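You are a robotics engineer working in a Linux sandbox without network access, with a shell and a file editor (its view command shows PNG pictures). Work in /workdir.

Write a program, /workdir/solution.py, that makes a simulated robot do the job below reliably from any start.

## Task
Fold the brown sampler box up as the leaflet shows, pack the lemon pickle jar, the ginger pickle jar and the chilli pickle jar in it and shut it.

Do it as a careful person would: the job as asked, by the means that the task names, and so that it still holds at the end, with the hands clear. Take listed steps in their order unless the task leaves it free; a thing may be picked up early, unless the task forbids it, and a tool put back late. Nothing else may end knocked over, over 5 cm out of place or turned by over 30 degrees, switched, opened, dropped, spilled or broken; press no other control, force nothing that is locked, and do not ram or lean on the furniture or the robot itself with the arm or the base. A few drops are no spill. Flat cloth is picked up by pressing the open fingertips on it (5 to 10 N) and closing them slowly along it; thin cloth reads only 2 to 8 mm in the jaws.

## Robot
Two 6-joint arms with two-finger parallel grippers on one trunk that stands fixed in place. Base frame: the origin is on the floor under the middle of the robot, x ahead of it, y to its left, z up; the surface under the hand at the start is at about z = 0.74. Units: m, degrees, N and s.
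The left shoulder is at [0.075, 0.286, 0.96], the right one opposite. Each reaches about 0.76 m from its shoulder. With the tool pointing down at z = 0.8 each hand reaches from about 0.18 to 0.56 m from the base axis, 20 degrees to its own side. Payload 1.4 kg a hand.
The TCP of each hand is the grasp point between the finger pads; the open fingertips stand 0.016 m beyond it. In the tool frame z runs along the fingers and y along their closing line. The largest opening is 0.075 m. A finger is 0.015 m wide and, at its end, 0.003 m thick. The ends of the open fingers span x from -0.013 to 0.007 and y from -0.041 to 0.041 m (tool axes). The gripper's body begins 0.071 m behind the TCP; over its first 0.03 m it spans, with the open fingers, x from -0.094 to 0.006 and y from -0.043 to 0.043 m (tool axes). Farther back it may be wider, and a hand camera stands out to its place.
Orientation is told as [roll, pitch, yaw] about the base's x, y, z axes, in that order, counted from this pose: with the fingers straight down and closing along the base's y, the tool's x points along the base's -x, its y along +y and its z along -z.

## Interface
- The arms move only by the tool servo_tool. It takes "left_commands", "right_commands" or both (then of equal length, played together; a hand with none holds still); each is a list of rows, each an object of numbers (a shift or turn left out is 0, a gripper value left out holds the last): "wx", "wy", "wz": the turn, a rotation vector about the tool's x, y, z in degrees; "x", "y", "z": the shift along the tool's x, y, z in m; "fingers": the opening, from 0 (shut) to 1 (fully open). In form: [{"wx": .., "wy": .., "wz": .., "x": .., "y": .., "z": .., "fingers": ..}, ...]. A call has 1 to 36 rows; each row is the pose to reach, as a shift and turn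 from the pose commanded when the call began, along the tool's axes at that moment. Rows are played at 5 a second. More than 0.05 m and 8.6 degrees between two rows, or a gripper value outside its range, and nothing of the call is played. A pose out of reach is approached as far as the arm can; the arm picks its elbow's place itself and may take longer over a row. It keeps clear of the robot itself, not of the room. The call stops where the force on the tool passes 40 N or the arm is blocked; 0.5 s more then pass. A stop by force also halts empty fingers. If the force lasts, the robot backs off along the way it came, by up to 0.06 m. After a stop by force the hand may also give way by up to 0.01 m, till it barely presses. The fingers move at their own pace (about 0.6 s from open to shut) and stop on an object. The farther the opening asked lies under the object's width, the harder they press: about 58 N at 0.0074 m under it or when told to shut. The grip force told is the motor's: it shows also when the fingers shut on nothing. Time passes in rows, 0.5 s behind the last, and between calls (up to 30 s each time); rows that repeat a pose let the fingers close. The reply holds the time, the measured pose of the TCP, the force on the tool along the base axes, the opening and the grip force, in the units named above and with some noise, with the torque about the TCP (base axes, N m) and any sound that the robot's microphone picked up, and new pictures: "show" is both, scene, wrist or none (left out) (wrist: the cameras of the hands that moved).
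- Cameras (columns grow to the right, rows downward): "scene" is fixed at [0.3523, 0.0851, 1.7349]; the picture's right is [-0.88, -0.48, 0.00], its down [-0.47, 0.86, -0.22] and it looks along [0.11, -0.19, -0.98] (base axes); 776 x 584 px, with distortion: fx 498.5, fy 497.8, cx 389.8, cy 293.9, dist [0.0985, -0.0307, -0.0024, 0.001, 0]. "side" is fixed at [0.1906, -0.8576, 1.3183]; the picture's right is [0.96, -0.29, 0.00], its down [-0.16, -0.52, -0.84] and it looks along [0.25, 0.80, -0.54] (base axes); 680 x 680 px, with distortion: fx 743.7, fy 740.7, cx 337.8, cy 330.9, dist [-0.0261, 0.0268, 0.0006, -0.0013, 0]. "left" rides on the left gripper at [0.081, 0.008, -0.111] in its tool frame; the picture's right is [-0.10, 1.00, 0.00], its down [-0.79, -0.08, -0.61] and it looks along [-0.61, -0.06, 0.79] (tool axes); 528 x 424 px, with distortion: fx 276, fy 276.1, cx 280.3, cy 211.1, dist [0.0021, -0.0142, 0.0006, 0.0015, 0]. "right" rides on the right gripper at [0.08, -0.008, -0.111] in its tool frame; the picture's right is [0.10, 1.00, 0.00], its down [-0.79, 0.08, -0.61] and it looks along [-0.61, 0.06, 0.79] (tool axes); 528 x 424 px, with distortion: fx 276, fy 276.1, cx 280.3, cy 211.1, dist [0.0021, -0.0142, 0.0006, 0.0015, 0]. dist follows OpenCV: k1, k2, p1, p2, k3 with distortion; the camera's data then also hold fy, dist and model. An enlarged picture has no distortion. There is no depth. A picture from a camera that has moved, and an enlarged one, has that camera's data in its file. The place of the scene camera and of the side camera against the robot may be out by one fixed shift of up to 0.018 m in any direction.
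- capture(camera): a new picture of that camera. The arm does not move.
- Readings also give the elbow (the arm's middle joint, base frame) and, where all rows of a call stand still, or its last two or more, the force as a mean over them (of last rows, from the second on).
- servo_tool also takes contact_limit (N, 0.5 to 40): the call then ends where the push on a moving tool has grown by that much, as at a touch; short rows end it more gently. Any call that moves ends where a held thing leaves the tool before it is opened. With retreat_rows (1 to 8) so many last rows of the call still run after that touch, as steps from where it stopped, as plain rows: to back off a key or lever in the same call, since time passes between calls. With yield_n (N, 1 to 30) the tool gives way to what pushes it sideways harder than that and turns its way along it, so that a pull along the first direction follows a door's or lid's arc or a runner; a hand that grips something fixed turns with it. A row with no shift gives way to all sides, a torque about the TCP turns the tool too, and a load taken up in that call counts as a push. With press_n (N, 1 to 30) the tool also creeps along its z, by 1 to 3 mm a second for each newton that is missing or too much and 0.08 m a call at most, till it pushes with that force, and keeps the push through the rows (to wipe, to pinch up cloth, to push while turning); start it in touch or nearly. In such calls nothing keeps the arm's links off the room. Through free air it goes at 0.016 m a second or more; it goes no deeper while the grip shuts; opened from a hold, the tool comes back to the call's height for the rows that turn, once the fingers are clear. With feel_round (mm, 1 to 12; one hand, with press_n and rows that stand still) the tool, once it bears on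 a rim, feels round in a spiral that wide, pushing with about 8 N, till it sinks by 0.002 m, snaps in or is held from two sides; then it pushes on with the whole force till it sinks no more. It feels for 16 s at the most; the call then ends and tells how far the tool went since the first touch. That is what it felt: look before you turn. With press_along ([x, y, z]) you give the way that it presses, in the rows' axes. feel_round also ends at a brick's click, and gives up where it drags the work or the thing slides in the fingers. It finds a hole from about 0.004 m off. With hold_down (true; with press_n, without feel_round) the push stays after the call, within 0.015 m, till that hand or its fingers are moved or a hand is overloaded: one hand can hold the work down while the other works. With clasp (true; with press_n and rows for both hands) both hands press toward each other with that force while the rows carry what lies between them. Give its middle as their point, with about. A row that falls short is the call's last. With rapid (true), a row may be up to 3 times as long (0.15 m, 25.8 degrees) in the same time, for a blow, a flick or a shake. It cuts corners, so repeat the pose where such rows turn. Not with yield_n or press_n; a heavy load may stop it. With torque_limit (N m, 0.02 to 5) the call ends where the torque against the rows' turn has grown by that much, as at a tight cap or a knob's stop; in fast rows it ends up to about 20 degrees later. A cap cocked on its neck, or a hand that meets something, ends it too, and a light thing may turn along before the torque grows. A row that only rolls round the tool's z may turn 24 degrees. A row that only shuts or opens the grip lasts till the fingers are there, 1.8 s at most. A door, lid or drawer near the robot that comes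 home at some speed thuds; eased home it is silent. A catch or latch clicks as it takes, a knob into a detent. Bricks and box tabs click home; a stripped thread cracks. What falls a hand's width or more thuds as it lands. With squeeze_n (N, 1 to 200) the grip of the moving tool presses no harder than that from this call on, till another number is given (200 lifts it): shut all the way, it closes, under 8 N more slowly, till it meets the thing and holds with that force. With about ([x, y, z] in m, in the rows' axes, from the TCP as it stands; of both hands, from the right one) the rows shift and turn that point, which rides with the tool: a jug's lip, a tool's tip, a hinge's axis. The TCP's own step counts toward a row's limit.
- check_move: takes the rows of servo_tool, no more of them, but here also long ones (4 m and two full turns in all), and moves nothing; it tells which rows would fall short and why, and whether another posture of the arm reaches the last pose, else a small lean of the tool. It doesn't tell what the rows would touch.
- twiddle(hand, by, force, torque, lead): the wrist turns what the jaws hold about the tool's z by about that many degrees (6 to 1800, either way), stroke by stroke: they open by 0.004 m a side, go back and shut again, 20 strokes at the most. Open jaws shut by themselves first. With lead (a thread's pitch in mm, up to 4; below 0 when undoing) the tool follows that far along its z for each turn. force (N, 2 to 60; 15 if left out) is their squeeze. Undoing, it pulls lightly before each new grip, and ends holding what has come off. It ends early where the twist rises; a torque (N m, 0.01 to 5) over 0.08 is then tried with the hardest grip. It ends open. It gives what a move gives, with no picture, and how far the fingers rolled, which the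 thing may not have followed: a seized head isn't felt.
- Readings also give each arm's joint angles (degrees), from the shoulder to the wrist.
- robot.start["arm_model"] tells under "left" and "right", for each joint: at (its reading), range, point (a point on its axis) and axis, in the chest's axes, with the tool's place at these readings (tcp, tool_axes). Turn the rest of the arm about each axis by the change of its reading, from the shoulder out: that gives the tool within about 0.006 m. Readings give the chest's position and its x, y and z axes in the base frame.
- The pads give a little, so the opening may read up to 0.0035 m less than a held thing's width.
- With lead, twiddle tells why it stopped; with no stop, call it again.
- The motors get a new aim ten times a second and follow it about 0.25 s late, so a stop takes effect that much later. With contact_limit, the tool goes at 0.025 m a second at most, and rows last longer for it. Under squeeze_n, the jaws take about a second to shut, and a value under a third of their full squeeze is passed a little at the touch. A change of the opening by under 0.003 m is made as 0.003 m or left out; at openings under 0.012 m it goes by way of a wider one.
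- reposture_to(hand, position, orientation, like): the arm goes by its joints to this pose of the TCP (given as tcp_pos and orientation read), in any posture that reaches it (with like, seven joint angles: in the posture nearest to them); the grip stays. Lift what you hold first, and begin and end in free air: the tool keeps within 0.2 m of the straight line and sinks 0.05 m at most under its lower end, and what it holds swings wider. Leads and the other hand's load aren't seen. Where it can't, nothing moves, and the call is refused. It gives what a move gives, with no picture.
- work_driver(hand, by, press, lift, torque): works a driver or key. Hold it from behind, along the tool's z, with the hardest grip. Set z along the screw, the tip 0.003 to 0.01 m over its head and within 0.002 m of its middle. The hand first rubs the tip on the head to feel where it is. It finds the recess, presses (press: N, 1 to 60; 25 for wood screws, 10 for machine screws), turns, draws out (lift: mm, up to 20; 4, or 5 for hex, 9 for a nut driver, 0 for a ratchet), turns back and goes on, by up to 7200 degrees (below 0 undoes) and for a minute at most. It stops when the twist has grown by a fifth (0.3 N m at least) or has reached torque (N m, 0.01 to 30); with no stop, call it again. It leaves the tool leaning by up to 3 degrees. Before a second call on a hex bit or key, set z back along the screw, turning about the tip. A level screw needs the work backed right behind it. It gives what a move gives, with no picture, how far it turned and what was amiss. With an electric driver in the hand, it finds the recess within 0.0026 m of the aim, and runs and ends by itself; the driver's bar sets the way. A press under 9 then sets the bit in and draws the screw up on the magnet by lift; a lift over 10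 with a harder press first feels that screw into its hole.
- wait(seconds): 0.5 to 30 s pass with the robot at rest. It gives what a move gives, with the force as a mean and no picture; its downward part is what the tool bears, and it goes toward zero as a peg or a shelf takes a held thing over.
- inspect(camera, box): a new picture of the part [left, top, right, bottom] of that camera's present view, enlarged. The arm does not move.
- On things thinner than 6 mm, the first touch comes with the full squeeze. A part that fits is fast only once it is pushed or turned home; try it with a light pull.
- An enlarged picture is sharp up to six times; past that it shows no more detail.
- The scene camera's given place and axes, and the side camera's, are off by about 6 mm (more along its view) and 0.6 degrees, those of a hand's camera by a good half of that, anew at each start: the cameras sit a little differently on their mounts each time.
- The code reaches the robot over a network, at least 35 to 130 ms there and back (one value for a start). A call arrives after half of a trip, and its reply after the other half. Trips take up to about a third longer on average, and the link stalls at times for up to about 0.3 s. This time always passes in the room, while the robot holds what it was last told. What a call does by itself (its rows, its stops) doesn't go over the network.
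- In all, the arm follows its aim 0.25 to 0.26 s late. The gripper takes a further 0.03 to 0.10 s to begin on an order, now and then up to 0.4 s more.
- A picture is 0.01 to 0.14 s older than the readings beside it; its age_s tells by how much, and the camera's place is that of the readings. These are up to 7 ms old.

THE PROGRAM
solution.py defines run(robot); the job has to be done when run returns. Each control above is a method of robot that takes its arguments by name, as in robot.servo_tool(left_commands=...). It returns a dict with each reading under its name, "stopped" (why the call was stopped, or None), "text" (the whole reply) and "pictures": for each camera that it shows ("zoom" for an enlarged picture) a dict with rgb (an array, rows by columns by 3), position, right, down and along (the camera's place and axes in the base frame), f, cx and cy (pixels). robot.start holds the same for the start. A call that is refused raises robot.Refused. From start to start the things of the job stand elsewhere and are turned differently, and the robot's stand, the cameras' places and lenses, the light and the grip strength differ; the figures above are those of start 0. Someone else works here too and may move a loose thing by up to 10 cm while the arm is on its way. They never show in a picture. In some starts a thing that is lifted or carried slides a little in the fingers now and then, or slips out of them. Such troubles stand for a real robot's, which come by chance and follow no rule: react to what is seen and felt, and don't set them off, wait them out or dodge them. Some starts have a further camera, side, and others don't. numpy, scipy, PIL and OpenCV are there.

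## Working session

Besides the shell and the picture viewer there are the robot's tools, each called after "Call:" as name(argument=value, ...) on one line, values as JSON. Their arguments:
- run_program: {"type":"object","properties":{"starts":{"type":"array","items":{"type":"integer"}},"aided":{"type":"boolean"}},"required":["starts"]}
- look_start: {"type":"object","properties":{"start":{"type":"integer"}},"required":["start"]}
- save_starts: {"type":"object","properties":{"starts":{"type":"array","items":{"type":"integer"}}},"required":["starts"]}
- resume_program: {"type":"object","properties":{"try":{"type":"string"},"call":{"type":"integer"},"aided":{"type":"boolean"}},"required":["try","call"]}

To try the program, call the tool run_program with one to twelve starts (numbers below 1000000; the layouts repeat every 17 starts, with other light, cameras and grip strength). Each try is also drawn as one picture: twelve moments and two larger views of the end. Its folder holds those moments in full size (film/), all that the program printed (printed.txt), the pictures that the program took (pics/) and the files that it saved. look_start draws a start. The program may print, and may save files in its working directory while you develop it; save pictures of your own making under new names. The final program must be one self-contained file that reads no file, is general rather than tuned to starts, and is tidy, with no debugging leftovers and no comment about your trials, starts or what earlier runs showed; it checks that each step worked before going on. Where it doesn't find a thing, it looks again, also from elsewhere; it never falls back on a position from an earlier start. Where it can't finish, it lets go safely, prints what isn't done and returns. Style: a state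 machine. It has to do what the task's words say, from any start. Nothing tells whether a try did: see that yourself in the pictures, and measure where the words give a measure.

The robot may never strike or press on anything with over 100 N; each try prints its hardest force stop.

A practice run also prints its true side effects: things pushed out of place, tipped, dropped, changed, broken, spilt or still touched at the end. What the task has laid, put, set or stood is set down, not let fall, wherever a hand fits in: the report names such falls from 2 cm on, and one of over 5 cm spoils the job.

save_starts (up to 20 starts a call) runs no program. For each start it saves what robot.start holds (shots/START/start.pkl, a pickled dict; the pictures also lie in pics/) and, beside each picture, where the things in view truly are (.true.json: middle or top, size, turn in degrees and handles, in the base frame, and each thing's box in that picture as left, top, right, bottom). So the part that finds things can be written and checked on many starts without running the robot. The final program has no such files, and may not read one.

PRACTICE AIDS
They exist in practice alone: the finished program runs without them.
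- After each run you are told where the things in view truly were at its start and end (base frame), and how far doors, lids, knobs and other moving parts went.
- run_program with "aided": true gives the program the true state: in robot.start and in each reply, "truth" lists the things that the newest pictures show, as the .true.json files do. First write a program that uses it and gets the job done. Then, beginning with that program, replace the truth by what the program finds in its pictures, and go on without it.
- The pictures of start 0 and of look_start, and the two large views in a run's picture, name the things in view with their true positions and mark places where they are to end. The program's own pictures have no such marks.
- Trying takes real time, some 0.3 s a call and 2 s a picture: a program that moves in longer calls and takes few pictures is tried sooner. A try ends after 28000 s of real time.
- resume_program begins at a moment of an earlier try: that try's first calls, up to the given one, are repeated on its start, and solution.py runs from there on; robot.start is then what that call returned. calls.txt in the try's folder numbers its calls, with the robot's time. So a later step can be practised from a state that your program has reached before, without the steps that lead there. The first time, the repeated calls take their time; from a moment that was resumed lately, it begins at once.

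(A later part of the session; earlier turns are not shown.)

```bash
cd /workdir && cat src/m3_rig.py
```

```text
# ---------------------------------------------------------------- where things are

class Trouble(Exception):
    """A step did not work."""


def require(condition, problem):
    if not condition:
        raise Trouble(problem)


def error_modes(chain, q):
    """How the fingertips' true pose departs from the read one, per standard deviation of each cause."""
    tip, R, points, axes = chain.forward(q)
    J = chain.jacobian(q)[2] * RAD
    shift, swing = np.vstack([np.eye(3), np.zeros((3, 3))]) / 1000, np.vstack([np.zeros((3, 3)), np.eye(3)]) * RAD
    load = np.cross(axes, tip - R[:, 2] * 0.12 - points)[:, 2] * 9.81
    base = swing - np.vstack([skew(tip - points[0]), np.zeros((3, 3))]) * RAD
    return np.hstack([shift * 6.3, base * 0.65, J[:, 3:] * 1.9, shift @ frame(axes[5], axes[4]), swing @ R * 0.3,
                      J * load * [0.06, 0.06, 0.06, 0.8, 0.8, 0.8], shift * 1.5, swing * 0.35])


class Tracker:
    """A Kalman filter over the box's pose and creases, the errors of the arms and the fixed camera, and the jars."""
    SOURCE = {'scene': slice(20, 26), 'left': slice(26, 53), 'right': slice(53, 80)}
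    JAR = {jar: 80 + 2 * i for i, jar in enumerate(LIDS)}

    def __init__(self):
        self.x = np.zeros(86)
        self.x[:3] = 0.4, -0.1, TABLE
        self.P = np.diag(np.r_[0.02, 0.02, 0.001, 0.002, 0.002, 0.06, np.full(14, 0.005), np.ones(66)] ** 2)
        self.posture = dict.fromkeys(HANDS, np.zeros(6))
        self.outline, self.locked = Outline(), set()

    @staticmethod
    def placed(x):
        return Frame(x[:3], turn([x[3], x[4], 0]) @ turn([0, 0, x[5]]))

    @property
    def state(self):
        return self.x.copy(), self.P.copy()

    @state.setter
    def state(self, state):
        self.x, self.P = state[0].copy(), state[1].copy()

    @property
    def box(self):
        return self.placed(self.x.copy())

    @box.setter
    def box(self, box):
        self.x[:3], self.x[3:5] = box.origin, rotvec(box.axes @ rot(UP, -self.heading))[:2]

    @property
    def heading(self):
        return self.x[5] / RAD

    def angle(self, name):
        return self.x[5 + NAMES.index(name)] / RAD

    def panel(self, name, box=None, **creases):
        """The frame in which a panel has its coordinates of the flat blank; the box may be given another frame or other angles."""
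        angles, box = [creases.get(crease, self.angle(crease)) * RAD for crease in NAMES[1:]], box or self.box
        R, t = (part[NAMES.index(name)] for part in unfold(angles))
        return Frame(box.point(t), box.axes @ R)

    def surface(self):
        return self.outline.surface(self.x[6:20])

    def reset(self, i, value, spread):
        self.P[i], self.P[:, i] = 0, 0
        self.x[i], self.P[i, i] = value, spread ** 2

    def expect(self, name, angle, spread):
        self.reset(5 + NAMES.index(name), angle * RAD, spread * RAD)

    def put(self, x, y, heading, spread):
        for i, value, scale in ((0, x, 0.001), (1, y, 0.001), (5, heading * RAD, 0.25 * RAD)):
            self.reset(i, value, spread * scale)

    def loosen(self, spread, **creases):
        """Allows for the box having slid by about this many millimetres, and for creases having moved, unless they are locked."""
        self.P[[0, 1, 5], [0, 1, 5]] += (spread * np.array([0.001, 0.001, 0.25 * RAD])) ** 2
        for name in creases.keys() - self.locked:
            self.P[5 + NAMES.index(name), 5 + NAMES.index(name)] += (creases[name] * RAD) ** 2

    def lock(self, name, angle):
        self.expect(name, angle, 0.3)
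        self.locked.add(name)

    def kept(self, hand, q):
        """The share of the arm's local error at the last look that still holds in this posture."""
        return math.exp(-np.sum((q - self.posture[hand]) ** 2))

    def error(self, hand, chain, q):
        return error_modes(chain, q) @ (self.x[self.SOURCE[hand]] * np.r_[np.ones(21), np.full(6, self.kept(hand, q))])

    def arrive(self, hand, q):
        local, kept = np.arange(self.SOURCE[hand].stop - 6, self.SOURCE[hand].stop), 0.9 * self.kept(hand, q)
        self.x[local] *= kept
        self.P[local] *= kept
        self.P[:, local] *= kept
        self.P[local, local] += 1 - kept ** 2
        self.posture[hand] = q

    def observe(self, view):
        """Updates the state from a view, if the box's edges are found in it; gives the fit or None."""
        self.loosen(0, **{name: 1 for name in NAMES[1:] if abs(self.angle(name)) > 6})
        M = np.zeros((26, len(self.x)))
        M[:20, :20], M[20:, self.SOURCE[view.camera]] = np.eye(20), view.modes

        def place(y):
            box, eye = self.placed(y), view.eye(y[20:])
            return y[6:20], eye.axes.T @ box.axes, eye.local(box.origin) / 1000

        y, S = M @ self.x, M @ self.P @ M.T
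        fit = fit_outline(view.picture, y, S, box_outline(self.outline, place), card_edges)
        if fit is None or fit['weight'].sum() < 3:
            return None
        fit['score'] = (fit['support'] - 0.4) @ fit['weight']
        fit['weight'] *= np.where(fit['tags'][:, 1], 0.25, 1)
        fit['quality'] = np.average(fit['support'], weights=fit['weight'])
        if fit['quality'] < 0.5:
            return None
        gain = np.linalg.solve(S + np.eye(26) * 1e-13, M @ self.P).T
        self.x = self.x + gain @ (fit['x'] - y)
        self.P = self.P + gain @ (fit['P'] - S) @ gain.T
        self.P = (self.P + self.P.T) / 2
        return fit

    def jar(self, jar):
        return np.r_[self.x[self.JAR[jar]:][:2], TABLE]

    def put_jar(self, jar, place, spread):
        for k in (0, 1):
            self.reset(self.JAR[jar] + k, place[k], spread / 1000)

    def sight(self, view, jar):
        """Updates the state from where a view shows a jar's lid; tells whether it does."""
        found = spot_lid(view.picture, self.eye(view), jar)
        if found is None:
            return False
        seen, i = self.eye(view).local(found[0]), self.JAR[jar]

        def miss(x):
            X = view.eye(view.modes @ x[self.SOURCE[view.camera]]).local((x[i], x[i + 1], LID_HEIGHT))
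            return X[:2] * seen[2] / X[2] - seen[:2]

        for moved in (np.linalg.norm(found[0][:2] - self.x[i:i + 2]) > 0.15, True):
            if moved and found[1] > CLEAR_LID and self.P[i, i] < 0.5:
                return False
            if moved:
                self.put_jar(jar, found[0], 100)
            error = miss(self.x)
            H = np.array([miss(self.x + d) - error for d in np.eye(len(self.x)) * 1e-5]).T / 1e-5
            S = H @ self.P @ H.T + np.eye(2) * found[1] ** 2
            if error @ np.linalg.solve(S, error) < 14:
                break
        gain = np.linalg.solve(S, H @ self.P).T
        self.x, self.P = self.x - gain @ error, self.P - gain @ S @ gain.T
        return True

    def eye(self, view):
        return view.eye(view.modes @ self.x[self.SOURCE[view.camera]])


class View(collections.namedtuple('View', 'camera picture carrier mount modes')):
    """A picture with the read pose of what carries its camera, the mount on that, and the modes of its error."""

    def eye(self, error):
        R = turn(error[3:]) @ self.carrier.axes
        return Frame(self.carrier.origin + error[:3] + R @ self.mount[0], R @ self.mount[1])


# ---------------------------------------------------------------- the robot

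CHEST = np.array([[-0.1, -0.43, 0.80], [0.15, 0.43, 0.89]])
HEAD = np.array([[-0.15, -0.15, 0.89], [0.05, 0.15, 1.5]])


def hand_balls(opening):
    """Balls that cover a hand, in the tool's axes from between the fingertips: x, y, z and radius."""
    finger = [(x, y + opening / 2, z, r) for x, y, z, r in (
        (2, 2, -5, 5), (-9, 2, -5, 5), (1, 4, -16, 6), (-17, 3, -16, 6), (0, 6, -29, 8), (-28, 4, -29, 7),
        (-3, 9, -45, 11), (-40, 5, -44, 9), (-6, 12, -65, 15), (-56, 6, -61, 11), (-74, 6, -77, 12))]
    finger += [(-15, 26, -100, 24), (-72, 22, -100, 22)]
    middle = [(-35, 0, -110, 28), (0, 0, -135, 36), (0, 0, -175, 45), (50, 0, -140, 12), (90, 0, -138, 20)]
    return np.array(finger + [(x, -y, z, r) for x, y, z, r in finger] + middle) / 1000


class Arm:
    """One arm: its kinematics, its camera's mount, its last readings and the pose last commanded."""
    STIFFNESS = np.array([250, 400, 350, 11, 12, 10.0])

    def __init__(self, name, start, tracker):
        self.name, self.tracker = name, tracker
        self.chain = Chain(start['arm_model'][name], np.array(start['chest position']))
        self.read(start)
        self.command, self.stopped = self.reading, False
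        picture, (tip, R) = Picture(start['pictures'][name]), self.reading
        self.nominal = R.T @ (picture.position - tip), R.T @ picture.axes
        self.mount = fit_mount(picture, *self.nominal)

    def read(self, reply):
        def value(key):
            return np.array(reply[f'{self.name}_{key}'])
        R = Rotation.from_euler('xyz', value('orientation'), degrees=True).as_matrix() @ DOWN
        self.reading = value('tcp_pos') + R[:, 2] * TIP, R
        self.joints = value('joint angles')
        self.q = self.joints[Chain.JOINTS] * RAD
        self.width, self.grip, self.force = float(value('width')) * 1000, float(value('grip_force')), value('ft_force')

    @property
    def pose(self):
        """Where the fingertips truly are."""
        return self.true_pose(self.q, *self.reading)

    @property
    def astray(self):
        return np.linalg.norm(self.command[0] - self.reading[0])

    def true_pose(self, q, tip, R):
        error = self.tracker.error(self.name, self.chain, q)
        return Aim(tip + error[:3], turn(error[3:]) @ R)

    def radial(self, point):
        return bearing(point - self.chain.points[0])

    def solve(self, aim, q=None):
        """Posture and margin to the limits for an aim, and the pose to command so that the soft joints give its force."""
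        q = self.chain.inverse(aim.tip, aim.R, q)[0]
        error = self.tracker.error(self.name, self.chain, q)
        q, margin = self.chain.inverse(aim.tip - error[:3], turn(-error[3:]) @ aim.R, q)
        bent = q
        if aim.force is not None:
            lever = np.zeros(3) if aim.at is None else aim.at - aim.tip
            bent = q + self.chain.jacobian(q)[2].T @ np.r_[aim.force, np.cross(lever, aim.force)] / self.STIFFNESS
        return q, margin, self.chain.forward(np.clip(bent, *self.chain.limits.T))[:2]

    def balls(self, Q, opening, errors=None):
        """Centres and radii of balls that cover the hand and the arm, for a stack of postures with these errors of pose."""
        errors = self.errors(Q) if errors is None else errors
        tip, R, points, axes = self.chain.forward(Q)
        hand, k = hand_balls(opening), np.linspace(0, 1, 5)[:, None]
        offsets = hand[:, :3] @ R.transpose(0, 2, 1)
        links = [points[:, None, a] * (1 - k) + points[:, None, a + 1] * k for a in (2, 3)]
        links.append(points[:, None, 4] - axes[:, None, 4] * self.chain.axes[0, 2] * 0.045)
        centres = np.concatenate([(tip + errors[:, :3])[:, None] + offsets + np.cross(errors[:, None, 3:], offsets)] + links, 1)
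        return centres, np.r_[hand[:, 3], np.full(5, 0.05), np.full(5, 0.045), 0.038]

    def errors(self, Q):
        return np.array([self.tracker.error(self.name, self.chain, q) for q in Q])


class Rig:
    """Moves the arms through aims and takes pictures."""

    def __init__(self, robot, tracker):
        self.robot, self.tracker, self.heard = robot, tracker, ''
        self.arms = {name: Arm(name, robot.start, tracker) for name in HANDS}
        self.scene = {key: value for key, value in robot.start['pictures']['scene'].items() if key != 'rgb'}
        self.scene_size = robot.start['pictures']['scene']['rgb'].shape[1::-1]

    def rows(self, ways, pace):
        """Evenly spaced commands for each hand, with the hands' aims kept in step."""
        rows = {name: [] for name in ways}
        last = {name: (self.arms[name].command, self.arms[name].q) for name in ways}
        for i in range(max(map(len, ways.values()))):
            legs = {}
            for name, aims in ways.items():
                aim, (begin, q) = aims[min(i, len(aims) - 1)], last[name]
                if aim.tip is not None:
                    q, margin, end = self.arms[name].solve(aim, q)
                    require(margin > -3, 'a pose is out of reach')
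                    last[name] = end, q
                end = last[name][0]
                legs[name] = begin, end[0] - begin[0], rotvec(begin[1].T @ end[1]), aim.opening
            n = math.ceil(max(max(np.linalg.norm(d) / 0.04, np.linalg.norm(w) / (8.4 * RAD), 0.01) for _, d, w, _ in legs.values()) / pace)
            for name, ((tip, R), d, w, opening) in legs.items():
                rows[name] += [(tip + d * k / n, R @ turn(w * k / n), opening) for k in range(1, n + 1)]
        return rows

    def move(self, ways, pace=1.0, holding=False, **options):
        """Plays the aims of one hand or both. Unless a hand is holding a jar, card that leaves the jaws ends nothing."""
        rows = self.rows(ways, pace)
        while any(rows.values()):
            commands = {}
            for name, poses in rows.items():
                tip0, R0 = self.arms[name].command
                commands[name + '_commands'] = [
                    dict(zip(('x', 'y', 'z', 'wx', 'wy', 'wz'), np.r_[R0.T @ (tip - tip0 - (R - R0)[:, 2] * TIP), rotvec(R0.T @ R) / RAD].tolist()),
                         **({} if opening is None else {'fingers': float(np.clip(opening / 75, 0, 1))}))
                    for tip, R, opening in poses[:36]]
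            reply = self.take(self.call('servo_tool', **commands, **options))
            row = re.search(r'stopped in row (\d+)', reply['text'])
            missed = any(float(far) > 0.008 or float(askew) > 4 for far, askew in re.findall(r'short by ([\d.]+) m and ([\d.]+)', reply['text']))
            done, short = int(row.group(1)) if row else 36, reply['stopped'] or missed
            for name, arm in self.arms.items():
                if name in rows:
                    arm.command = rows[name][:done][-1][:2]
                if (short or 'now the measured one' in reply['text']) and (name in rows or f'{name} hand' in reply['text']):
                    arm.command, arm.stopped = arm.reading, True
                arm.stopped |= name in rows and 'short by' in reply['text']
            if short:
                require('held thing left' in reply['text'] and not holding, reply['stopped'] or 'a pose is out of reach')
                rows = {name: self.bridge(self.arms[name].command, poses[min(done, len(poses) - 1):]) for name, poses in rows.items()}
            else:
                rows = {name: poses[36:] for name, poses in rows.items()}

    @staticmethod
    def bridge(begin, poses):
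        """The remaining commands, led into from where a stop left the hand."""
        (tip, R), (end_tip, end_R, opening) = begin, poses[0]
        return [(tip + (end_tip - tip) * k, R @ turn(rotvec(R.T @ end_R) * k), opening) for k in (1 / 3, 2 / 3)] + poses

    def settle(self, hand):
        """Commands the pose of a hand in free air outright, where the pose that its rows count from is known only roughly."""
        arm = self.arms[hand]
        if arm.stopped or arm.astray > 0.004:
            tip, R = arm.command
            with contextlib.suppress(Trouble):
                self.take(self.call('reposture_to', hand=hand, position=(tip - R[:, 2] * TIP).tolist(), like=arm.joints.tolist(),
                                    orientation=Rotation.from_matrix(R @ DOWN).as_euler('xyz', degrees=True).tolist()))
                arm.stopped = False

    def call(self, control, **arguments):
        try:
            reply = getattr(self.robot, control)(**arguments)
        except self.robot.Refused as refusal:
            raise Trouble(str(refusal)) from refusal
        self.heard += reply['text']
        return reply

    def take(self, reply):
        for arm in self.arms.values():
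            arm.read(reply)
        return reply

    def wait(self, seconds):
        self.take(self.call('wait', seconds=seconds))

    def view(self, camera, centre=None, half=0.3):
        """A new view, with the robot masked out; the fixed camera's may be enlarged round a point."""
        if centre is None or camera in HANDS:
            reply = self.call('capture', camera=camera)
        else:
            X = np.array([self.scene[key] for key in ('right', 'down', 'along')]) @ (centre - self.scene['position'])
            uv, reach = X[:2] / X[2] * self.scene['f'] + [self.scene['cx'], self.scene['cy']], half * self.scene['f'] / X[2]
            window = np.r_[np.maximum(uv - reach, 0), np.minimum(uv + reach, self.scene_size)].astype(int).tolist()
            reply = self.call('inspect', camera=camera, box=window)
        picture = Picture(reply['pictures'].get('zoom') or reply['pictures'][camera])
        if camera in HANDS:
            arm = self.arms[camera]
            if arm.width > 74 and arm.mount[2] < 0.9:
                arm.mount = max(arm.mount, fit_mount(picture, *arm.nominal), key=lambda mount: mount[2])
            self.tracker.arrive(camera, arm.q)
            R = picture.axes @ arm.nominal[1].T
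            view = View(camera, picture, Frame(picture.position - R @ arm.nominal[0], R), arm.mount, error_modes(arm.chain, arm.q))
            for piece in hand_pieces(arm.width):
                picture.hide((piece - arm.mount[0]) @ arm.mount[1], 1)
        else:
            view = View(camera, picture, Frame(picture.position, picture.axes), (np.zeros(3), np.eye(3)),
                        np.diag([0.008] * 3 + [0.6 * RAD] * 3))
        eye = self.tracker.eye(view)
        picture.hide(eye.local(np.array(list(itertools.product(*CHEST.T)))) / 1000, 3)
        for name, arm in self.arms.items():
            if name != camera:
                centres, radii = arm.balls(arm.q[None], arm.width)
                picture.hide_balls(eye.local(centres[0]) / 1000, radii + 0.012)
        return view


class Planner:
    """Finds ways for an arm that keep clear of the room, the box, the jars and the other arm."""

    def __init__(self, rig, hand, jars, depth, opening, load=0):
        self.depth = depth
        self.arm, self.opening, self.load, self.jars = rig.arms[hand], opening, load, np.reshape(list(jars), (-1, 3))
        other = rig.arms[HANDS[1 - HANDS.index(hand)]]
        centres, radii = other.balls(other.q[None], other.width)
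        self.other = centres[0, radii > 0.0105], radii[radii > 0.0105] + 0.012
        self.card = cKDTree(rig.tracker.box.point(rig.tracker.surface()))

    def gaps(self, Q, errors=None):
        """For each posture, the least gap to each kind of obstacle."""
        C, r = self.arm.balls(Q, self.opening, errors)
        if self.load:
            C, r = np.concatenate([C, C[:, [0, 13]].mean(1)[:, None]], 1), np.r_[r, self.load]
        x, y, z = C.transpose(2, 0, 1)
        jar = np.hypot(np.maximum(np.linalg.norm(C[..., None, :2] - self.jars[:, :2], axis=-1) - 0.022, 0),
                       np.maximum(z - TABLE - 0.04, 0)[..., None]).min(2, initial=1)
        gaps = dict(table=z - TABLE, wall=(self.depth + 0.07 - x - y) * 0.71, jar=jar,
                    leaflet=np.max([(0.69 + 0.75 * (z - TABLE) - x + y) * 0.62, (x + y - 0.66) * 0.71, z - TABLE - 0.27], 0),
                    chest=np.linalg.norm(C - np.clip(C, *CHEST), axis=-1) - 0.25 * r,
                    head=np.linalg.norm(C - np.clip(C, *HEAD), axis=-1),
                    card=np.minimum(self.card.query(C, distance_upper_bound=0.09)[0], 0.09) - HALF / 1000,
                    arm=(np.linalg.norm(C[:, :, None] - self.other[0], axis=-1) - self.other[1]).min(2))
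        return {kind: (gap - r).min(1) for kind, gap in gaps.items()}

    def rate(self, aims, ignore=()):
        """The least gap in millimetres along these aims, or less than any gap where one is out of reach."""
        Q, q = [], None
        for aim in aims:
            q, margin, _ = self.arm.solve(aim, q)
            if margin < 0:
                return -1000
            Q.append(q)
        return min(gap.min() for kind, gap in self.gaps(np.array(Q)).items() if kind not in ignore) * 1000

    def route(self, goal):
        """Postures from the present one to the goal, and how badly they cut into the wanted gaps."""
        chain, rng = self.arm.chain, np.random.default_rng(0)
        ends = np.array([self.arm.q, goal])
        end_tips, end_gaps, end_errors = chain.forward(ends)[0], self.gaps(ends), self.arm.errors(ends)

        def dense(vias, degrees):
            knots = [ends[0], *vias, ends[1]]
            return np.vstack([np.linspace(a, b, int(np.abs(b - a).max() / (degrees * RAD)) + 2)[1:] for a, b in zip(knots, knots[1:])])

        def cost(vias):
            Q = dense(vias, 2.5)
            travelled = np.linalg.norm(chain.forward(Q)[0][:, None] - end_tips, axis=2)
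            short = sum(np.maximum(np.minimum(0.03, (end_gaps[kind] + 0.25 * travelled).min(1)) - 0.003 - gap, 0).sum()
                        for kind, gap in self.gaps(Q, np.linspace(*end_errors, len(Q))).items())
            return short * 3000 + len(Q), short

        low, high = np.maximum(chain.limits[:, 0] + 0.05, [-3, -3, 0.3, -3, 0.25, -3]), chain.limits[:, 1] - [0.05, 0.05, 0.1, 0.05, 0.25, 0.05]
        vias, best = [], cost([])
        for k in range(500 if best[1] > 0 else 0):
            fresh = k < 100 or not len(vias)
            around = np.linspace(*ends, 5)[1:4] if fresh else vias
            trial = around + rng.normal(size=(3, 6)) * (0.08 if fresh else rng.choice([0.03, 0.12]))
            trial = np.clip(trial + rng.normal(size=6) * (0.35 if fresh else 0.04), low, high)
            if (result := cost(trial)) < best:
                vias, best = trial, result
            if k > 160 and best[1] < 0.001:
                break
        return dense(vias, 6), best[1]
```

```bash
cd /workdir && cat src/m4_hands.py
```

```text
# ---------------------------------------------------------------- moves and looks that all steps share

REST = {'left': Aim(np.array([0.27, 0.27, 0.95]), facing(0)), 'right': Aim(np.array([0.27, -0.42, 0.95]), facing(0))}

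# Grips on a jar, each reaching farther than the last: the hand's pitch, and how far the fingertips pass the jar's middle.
GRIPS = ((22, 3), (30, 5), (38, 7), (45, 8), (50, 8), (55, 8), (59, 7), (59, 3))

# How a jar is moved: by which hand, in which grip, and how far the hand is swung round at the jar and at its new place.
Move = collections.namedtuple('Move', 'hand grip swing place last_swing')


def raised(aim, millimetres, opening=None):
    return Aim(aim.tip + UP * millimetres / 1000, aim.R, aim.opening if opening is None else opening)


def withdrawn(aim, millimetres, opening=None):
    return Aim(aim.tip - aim.R[:, 2] * millimetres / 1000, aim.R, aim.opening if opening is None else opening)


class Hands:
    """What the two hands can do with the box, and what they know of it."""

    def __init__(self, robot):
        self.tracker = Tracker()
        self.rig = Rig(robot, self.tracker)
        self.arms = self.rig.arms
        self.found, self.done, self.pinching, self.failures = set(), set(), set(), collections.Counter()
        self.depth, self.pinch_radius, self.stowed, self.tipped = 0.70, 20, {}, None

    def go(self, hand, aims, **options):
        self.rig.move({hand: aims}, **options)

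    def planner(self, hand, opening, without=None, load=0):
        return Planner(self.rig, hand, [self.tracker.jar(jar) for jar in LIDS if jar in self.found - {without}], self.depth, opening, load)

    def travel(self, hand, goal):
        """Goes to an aim by a way that keeps clear of everything."""
        arm = self.arms[hand]
        if arm.astray > 0.01:
            arm.command, arm.stopped = arm.reading, True
        q, margin, _ = arm.solve(goal)
        require(margin > -3, 'a pose is out of reach')
        opening = arm.width if goal.opening is None else goal.opening
        postures, cut = self.planner(hand, max(opening, arm.width)).route(q)
        require(cut < 0.15, f'the {hand} hand finds no free way')
        aims = [arm.true_pose(q, *arm.chain.forward(q)[:2])._replace(opening=goal.opening) for q in postures[:-1]]
        self.go(hand, aims + [goal], squeeze_n=200)
        self.rig.settle(hand)

    def resting(self, hand):
        return np.linalg.norm(self.arms[hand].pose.tip - REST[hand].tip) < 0.04

    def rest(self, hand):
        if not self.resting(hand):
            self.travel(hand, REST[hand])

    def rest_both(self):
        for hand in HANDS:
            self.rest(hand)

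    def view(self, camera):
        return self.rig.view(camera, self.tracker.box.point((-60, 0, 30)))

    def search(self, headings):
        """Finds the box anew in the fixed camera's picture."""
        view, tracker = self.rig.view('scene'), self.tracker
        before, found = tracker.state, []
        for place in spot_box(view.picture, tracker.eye(view), tracker.surface(), tracker.box.origin, headings):
            tracker.put(*place, 10)
            found.append(self.explain([view], 0))
            tracker.state = before
        state = max(found, key=lambda fit: fit[0])[2]
        require(state, 'the box is not to be seen')
        tracker.state = state

    def explain(self, views, slide, guesses=({},), spread=0):
        """The best fit to these views, if the box has slid by about this much: score, support and state."""
        tracker, before, best = self.tracker, self.tracker.state, (0, 0, None)
        for guess in guesses:
            tracker.loosen(slide)
            for crease, angle in guess.items():
                tracker.expect(crease, angle, spread)
            fits = [fit for view in views if (fit := tracker.observe(view))]
            score = sum(fit['score'] for fit in fits)
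            if score > best[0]:
                best = score, min(fit['quality'] for fit in fits), tracker.state
            tracker.state = before
        return best

    def locate(self, *cameras, guesses=({},), spread=9):
        """Looks at the box with these cameras, and searches for it if they do not show it where it was.
        Of several guesses at the angles of its creases, the one that leads to the best fit is taken."""
        views = [self.view(camera) for camera in cameras]
        score, quality, state = self.explain(views, 0, guesses, spread)
        if quality < 0.66:
            slid = self.explain(views, 15, guesses, spread)
            if slid[0] > 1.3 * score + 0.5 and slid[1] > 0.6:
                state = slid[2]
        if state is None:
            if 'scene' not in cameras:
                return self.locate('scene', *cameras, guesses=guesses, spread=spread)
            self.search(self.tracker.heading + np.arange(-40, 41, 5))
            state = self.explain(views, 0, guesses, spread)[2]
        self.tracker.state = state or self.tracker.state
        for jar, place in self.stowed.items():
            self.tracker.put_jar(jar, self.tracker.box.point(place), 4)
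        if 'scene' in cameras and self.slope() < 85:
            self.notice_moved_jars(views[cameras.index('scene')])

    def slope(self):
        return self.tracker.angle('back') + self.tracker.angle('lid')

    def measure(self, crease, angles, *cameras):
        """The angle of a crease that has been worked and should now be near one of these angles."""
        self.locate(*cameras, guesses=[{crease: angle} for angle in angles])
        return self.tracker.angle(crease)

    def approach(self, hand, goal, *cameras):
        """Goes to goal() and looks, until that place holds still."""
        for _ in range(3):
            aim = goal()
            self.travel(hand, aim)
            self.locate(*cameras, hand)
            if np.linalg.norm(goal().tip - aim.tip) < 0.015:
                return
        raise Trouble('the box does not stay where it was seen')

    def pinch(self, hand, aim, thinnest, thickest, what):
        self.go(hand, [aim._replace(opening=0)] * 4, squeeze_n=200)
        if self.arms[hand].grip < 30:
            self.go(hand, [Aim(opening=0)])
        require(thinnest < self.arms[hand].width < thickest, f'{what} is not in the jaws')

    def hold_down(self, hand, u, v, pitch):
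        """Pins the blank to the table with the shut fingertips."""
        def aim():
            tip = self.tracker.box.point((u, v, 3))
            return Aim(tip, facing(self.arms[hand].radial(tip), pitch), 0)

        self.approach(hand, lambda: raised(aim(), 60))
        self.go(hand, [raised(aim(), z) for z in (25, 12, 6, 2)] + [aim()._replace(force=-UP * n) for n in (4, 8, 8)])
        level = raised(aim(), (self.arms[hand].pose.tip - aim().tip)[2] * 1000)
        self.go(hand, [level._replace(force=-UP * n) for n in (12, 18)])

    def lift_off(self, hand):
        self.go(hand, [raised(self.arms[hand].pose, z) for z in (10, 70)])

    def side(self, s, u=0):
        return self.tracker.box.crease((u, s * 81.5, HALF), (0, s, 0), (-1, 0, 0))

    def front(self, v=0):
        return self.tracker.box.crease((86.5, v, HALF), (1, 0, 0), ALONG)

    def on_far_wall(self, angle, opening, radius=20, force=None):
        return self.side(-1, -42).astride(angle, opening, radius, 24, force)

    def press_far_wall(self, angle, newtons):
        """Keeps the pinched far wall at an angle and the tray pressed on the table."""
        self.go('right', [self.on_far_wall(angle, 0, self.pinch_radius, -UP * min(newtons, 7))] * 2, pace=0.3)
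        if newtons > 7:
            self.pinch_radius = np.linalg.norm(self.side(-1).local(self.arms['right'].pose.tip)[::2])
            self.go('right', [self.on_far_wall(angle, 0, self.pinch_radius, -UP * newtons)])
        self.tracker.expect('far wall', angle, 2)

    def on_roll(self, v, z, opening, pitch, lean=90):
        return self.front(v).jaws((-3.5, 0, z - HALF), lean, opening, pitch)

    def take_far_wall(self):
        if 'right' not in self.pinching:
            self.approach('right', lambda: self.on_far_wall(self.tracker.angle('far wall'), 40, 90))
            aim = self.on_far_wall(self.tracker.angle('far wall'), 40)
            self.go('right', [aim])
            self.pinch('right', aim, 1, 4.5, 'the far wall')
            self.pinching.add('right')
            self.pinch_radius = np.linalg.norm(self.side(-1).local(self.arms['right'].pose.tip)[::2])

    def take_front_wall(self):
        if 'left' not in self.pinching:
            self.approach('left', lambda: self.on_roll(10, 85, 40, 35))
            self.go('left', [self.on_roll(10, 12, 40, 35)])
            self.pinch('left', self.on_roll(10, 12, 0, 35), 7.5, 12, 'the front wall')
            self.pinching.add('left')

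    def let_go(self, hand):
        """Opens the jaws off the wall that they pinch and draws them back."""
        if hand in self.pinching:
            pose = self.arms[hand].pose._replace(opening=28)
            self.go(hand, [pose] * 3 + [withdrawn(pose, 25), raised(withdrawn(pose, 25), 50)], squeeze_n=200)
            self.pinching.discard(hand)
            self.tracker.loosen(2)

    def grip_on_box(self, hand):
        """A function that gives the hand's aim for a frame of the box that it holds."""
        box, grip = self.tracker.box, self.arms[hand].pose
        return lambda to: Aim(to.point(box.local(grip.tip)), to.axes @ box.axes.T @ grip.R)

    def way_to(self, place):
        return np.linspace((*self.tracker.box.origin[:2], self.tracker.heading), place, 7)

    def swept(self, *places):
        """The points of the table that the box passes over on its way to these places, with room to fold and to hold it."""
        u, v, _ = self.tracker.outline.cloud.T
        needed = self.tracker.outline.cloud[(u < 135) & (np.abs(v) < 105) | ('front wall' not in self.done)]
        return cKDTree(np.vstack([lying(*at).point(needed)[:, :2] for place in places for at in self.way_to(place)]))

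    def carry(self, hand, place):
        """Slides the box, which the hand has pinched, to another place and presses it flat there."""
        for tolerance in (5, 9):
            if self.misplaced(place, tolerance):
                require(not self.jars_near(self.swept(place), 0.02), 'a jar stands in the way')
                aim_for = self.grip_on_box(hand)
                aims = [raised(aim_for(lying(*at)), 2) for at in self.way_to(place)]
                self.go(hand, aims + [raised(aims[-1], -2)._replace(force=-UP * n) for n in (0, 5, 8, 8, 3)], pace=0.5)
                self.tracker.put(*place, 4)
                self.locate('scene', hand)

    def misplaced(self, place, tolerance):
        return np.abs((self.way_to(place)[0] - place) / (0.001, 0.001, 0.4)).max() > tolerance

    # ---- jars

    def jars_near(self, points, distance):
        return [jar for jar in LIDS if jar not in self.done and points.query(self.tracker.jar(jar)[:2])[0] < distance]

    def notice_moved_jars(self, view):
        for jar in self.found - self.done:
            seen = spot_lid(view.picture, self.tracker.eye(view), jar)
            if seen and seen[1] < CLEAR_LID and np.linalg.norm((seen[0] - self.tracker.jar(jar))[:2]) > 0.025:
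                self.tracker.put_jar(jar, seen[0], 10)

    def see_jars(self, camera):
        view = self.rig.view(camera)
        self.tracker.observe(view)
        seen = {jar for jar in LIDS if self.tracker.sight(view, jar)}
        self.found |= seen
        return seen

    def look_out(self, hand, place):
        """Brings the hand's camera to where it has this place in view, and tells the jars that it sees."""
        arm = self.arms[hand]
        azimuth, distance = arm.radial(place), np.linalg.norm((place - arm.chain.points[0])[:2])
        tip = place + UP * 0.11 - rot(UP, azimuth)[:, 0] * max(distance - 0.57, 0.01)
        self.travel(hand, Aim(tip, facing(azimuth, np.clip((distance - 0.38) * 160, 10, 30)), 75))
        return self.see_jars(hand)

    def find_jars(self, wanted):
        missing = set(wanted) - self.see_jars('scene')
        for hand, x, y in (('left', 0.55, 0.1), ('right', 0.58, -0.08), ('left', 0.42, -0.05), ('right', 0.4, -0.3)):
            if missing:
                missing -= self.look_out(hand, np.array([x, y, TABLE]))
                self.rest(hand)
        require(not missing, 'not to be seen: the jar of ' + ' and '.join(sorted(missing)))
        self.depth = max([self.depth] + [self.tracker.jar(jar)[:2].sum() + 0.035 for jar in wanted])

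    def jar_aim(self, hand, place, grip, swing, opening=68):
        """The fingertips astride a jar; the flatter the hand, the higher, so that its camera clears the table."""
        (c, s), azimuth = cs(grip[0]), self.arms[hand].radial(place) + swing
        height = np.clip(23 + 90 * s - 138 * c, 11, 34)
        return Aim(place + rot(UP, azimuth) @ (grip[1], 0, height) / 1000, facing(azimuth, grip[0]), opening)

    def grasps(self, jar):
        """Ways to take a jar, the best first: merit, hand, grip and swing."""
        place, options = self.tracker.jar(jar), []
        for hand in HANDS:
            planner = self.planner(hand, 68, jar)
            for (rank, grip), swing in itertools.product(enumerate(GRIPS), (0, 25, -25)):
                aim = self.jar_aim(hand, place, grip, swing)
                room = planner.rate([self.above(aim), aim], ignore=('table', 'arm'))
                if room > -5:
                    options.append((min(room, 12) - 2.2 * rank - 0.1 * abs(swing) + 3 * (hand == 'left'), hand, grip, swing))
        return sorted(options, reverse=True)

    @staticmethod
    def above(aim):
        return raised(withdrawn(aim, 30), 55 - 30 * -aim.R[2, 2])

    def plan_move(self, jar, targets):
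        """The best way to bring a jar to one of the targets (places, with the hand's azimuth there or None)."""
        for _, hand, grip, swing in self.grasps(jar):
            planner = self.planner(hand, 56, jar)
            for place, azimuth in targets:
                if np.linalg.norm((place - self.arms[hand].chain.points[0])[:2]) < 0.51 + grip[0] / 250:
                    for to in (0, 25, -25) if azimuth is None else (azimuth - self.arms[hand].radial(place),):
                        aim = self.jar_aim(hand, place, grip, to)
                        if planner.rate([aim, raised(aim, 66)], ignore=('table', 'wall', 'arm')) > 0:
                            return Move(hand, grip, swing, place, to)
        return None

    def look_at_jar(self, hand, jar):
        """Looks at a jar with the hand that is to move it; tells whether it stands where it was seen before."""
        place = self.tracker.jar(jar)
        self.rest(HANDS[1 - HANDS.index(hand)])
        require(jar in self.look_out(hand, place), f'the {jar} jar is not where it was seen')
        return np.linalg.norm(self.tracker.jar(jar) - place) < 0.02

    def pick(self, jar, move):
        """Grips a jar as planned; tells whether it did, which it does not if the jar turns out to stand elsewhere."""
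        hand = move.hand
        if not self.look_at_jar(hand, jar):
            return False
        place = self.tracker.jar(jar)
        self.travel(hand, self.above(self.jar_aim(hand, place, move.grip, move.swing, 75)))
        self.tracker.put_jar(jar, place, 10)
        self.see_jars(hand)
        if np.linalg.norm(self.tracker.jar(jar) - place) > 0.025:
            return False
        aim = self.jar_aim(hand, self.tracker.jar(jar), move.grip, move.swing)
        self.go(hand, [self.above(aim), withdrawn(aim, 15), aim], pace=0.5)
        self.pinch(hand, aim, 38, 47, f'the {jar} jar')
        return True

    def set_down(self, jar, move, pocket=None):
        """Carries a gripped jar upright, no higher than it must, and stands it at the planned place or in a pocket of the box."""
        def between(k, height):
            swing = move.swing + (move.last_swing - move.swing) * k
            return raised(self.jar_aim(hand, begin + (move.place - begin) * k, move.grip, swing, 0), height)

        hand, begin, shares = move.hand, self.tracker.jar(jar), np.linspace(0, 1, 12)
        planner = self.planner(hand, 46, jar, 0.024)
        height = next((h for h in (18, 52) if planner.rate([between(k, h) for k in shares], ignore=('table', 'wall')) > 6), 70)
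        self.go(hand, [between(k, height) for k in shares[[0, 0, 3, 5, 8, 11]]], pace=0.6, holding=True)
        if pocket:
            self.tracker.loosen(1)
            self.locate('scene', hand)
            move = move._replace(place=self.tracker.box.point(pocket))
        self.go(hand, [between(1, z) for z in (height, height, 12, 5, 1, -1, -1)], pace=0.6, holding=True)
        require(self.arms[hand].width > 38, f'the {jar} jar slipped out of the jaws')
        self.tracker.put_jar(jar, move.place, 4)
        aim = between(1, 0)._replace(opening=54)
        self.go(hand, [aim] * 3 + [raised(aim, 25), raised(withdrawn(aim, 15), 70)])
        self.see_jars(hand)

    def nudging(self, hand, jar, beyond, pushed):
        """The shut fingers on their side, at arm's length, with their straight edge against a jar that they have pushed this far."""
        shoulder, place, side = self.arms[hand].chain.points[0], self.tracker.jar(jar), 1 if hand == 'right' else -1
        distance = np.linalg.norm((place - shoulder)[:2])
        axes = rot(UP, self.arms[hand].radial(place) + side * (pushed - 28) / 1000 / distance / RAD)
        tip = np.r_[shoulder[:2], TABLE + 0.021] + axes[:, 0] * (distance + beyond / 1000)
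        return Aim(tip, frame(axes @ way(-19), axes[:, 1] * side), 0)

    def nudge_jar(self, jar):
        """Pushes a jar that is too far off for a grip sideways, towards the other arm."""
        ways = []
        for hand in HANDS:
            self.look_at_jar(hand, jar)
        for hand, beyond, far in itertools.product(HANDS, range(14, -9, -2), (60, 40)):
            room = self.planner(hand, 0, jar).rate([self.nudging(hand, jar, beyond, pushed) for pushed in (-18, 20, far)], ignore=('table', 'arm'))
            if room > 0:
                ways.append((min(room, 15) / 2 + beyond + far / 10, hand, beyond, far))
        require(ways, f'the {jar} jar is out of reach')
        _, hand, beyond, far = max(ways)
        aims = [self.nudging(hand, jar, beyond, pushed) for pushed in [-18] * 2 + steps(-18, far, 4) + [far - 16] * 2]
        self.rest(HANDS[1 - HANDS.index(hand)])
        self.travel(hand, raised(aims[0], 45))
        self.go(hand, [raised(aims[0], 15)] + aims + [raised(aims[-1], 45)], pace=0.5)
        self.tracker.put_jar(jar, aims[-3].tip + aims[-3].R[:, 0] * 0.028, 15)

    def shift_jar(self, jar, keep_clear):
        """Stands a jar at the nearest free place within easy reach that keeps clear of these points."""
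        if not self.grasps(jar):
            return self.nudge_jar(jar)
        begin, others = self.tracker.jar(jar), [self.tracker.jar(other) for other in LIDS if other != jar]
        spots = [np.array([(a + b) / 2, (a - b) / 2, TABLE]) for a in np.arange(self.depth, 0.5, -0.02) for b in np.arange(0.33, 0.68, 0.02)]
        spots = [spot for spot in spots if keep_clear.query(spot[:2])[0] > 0.038 and np.linalg.norm(spot - others, axis=1).min() > 0.052
                 and min(np.linalg.norm((spot - arm.chain.points[0])[:2]) for arm in self.arms.values()) < 0.645]
        spots.sort(key=lambda spot: np.linalg.norm(spot - begin) + 8 * max(0.075 - np.linalg.norm(spot - others, axis=1).min(), 0))
        move = self.plan_move(jar, [(spot, None) for spot in spots[:30]])
        require(move, f'there is no way to move the {jar} jar')
        if self.pick(jar, move):
            self.set_down(jar, move)
```

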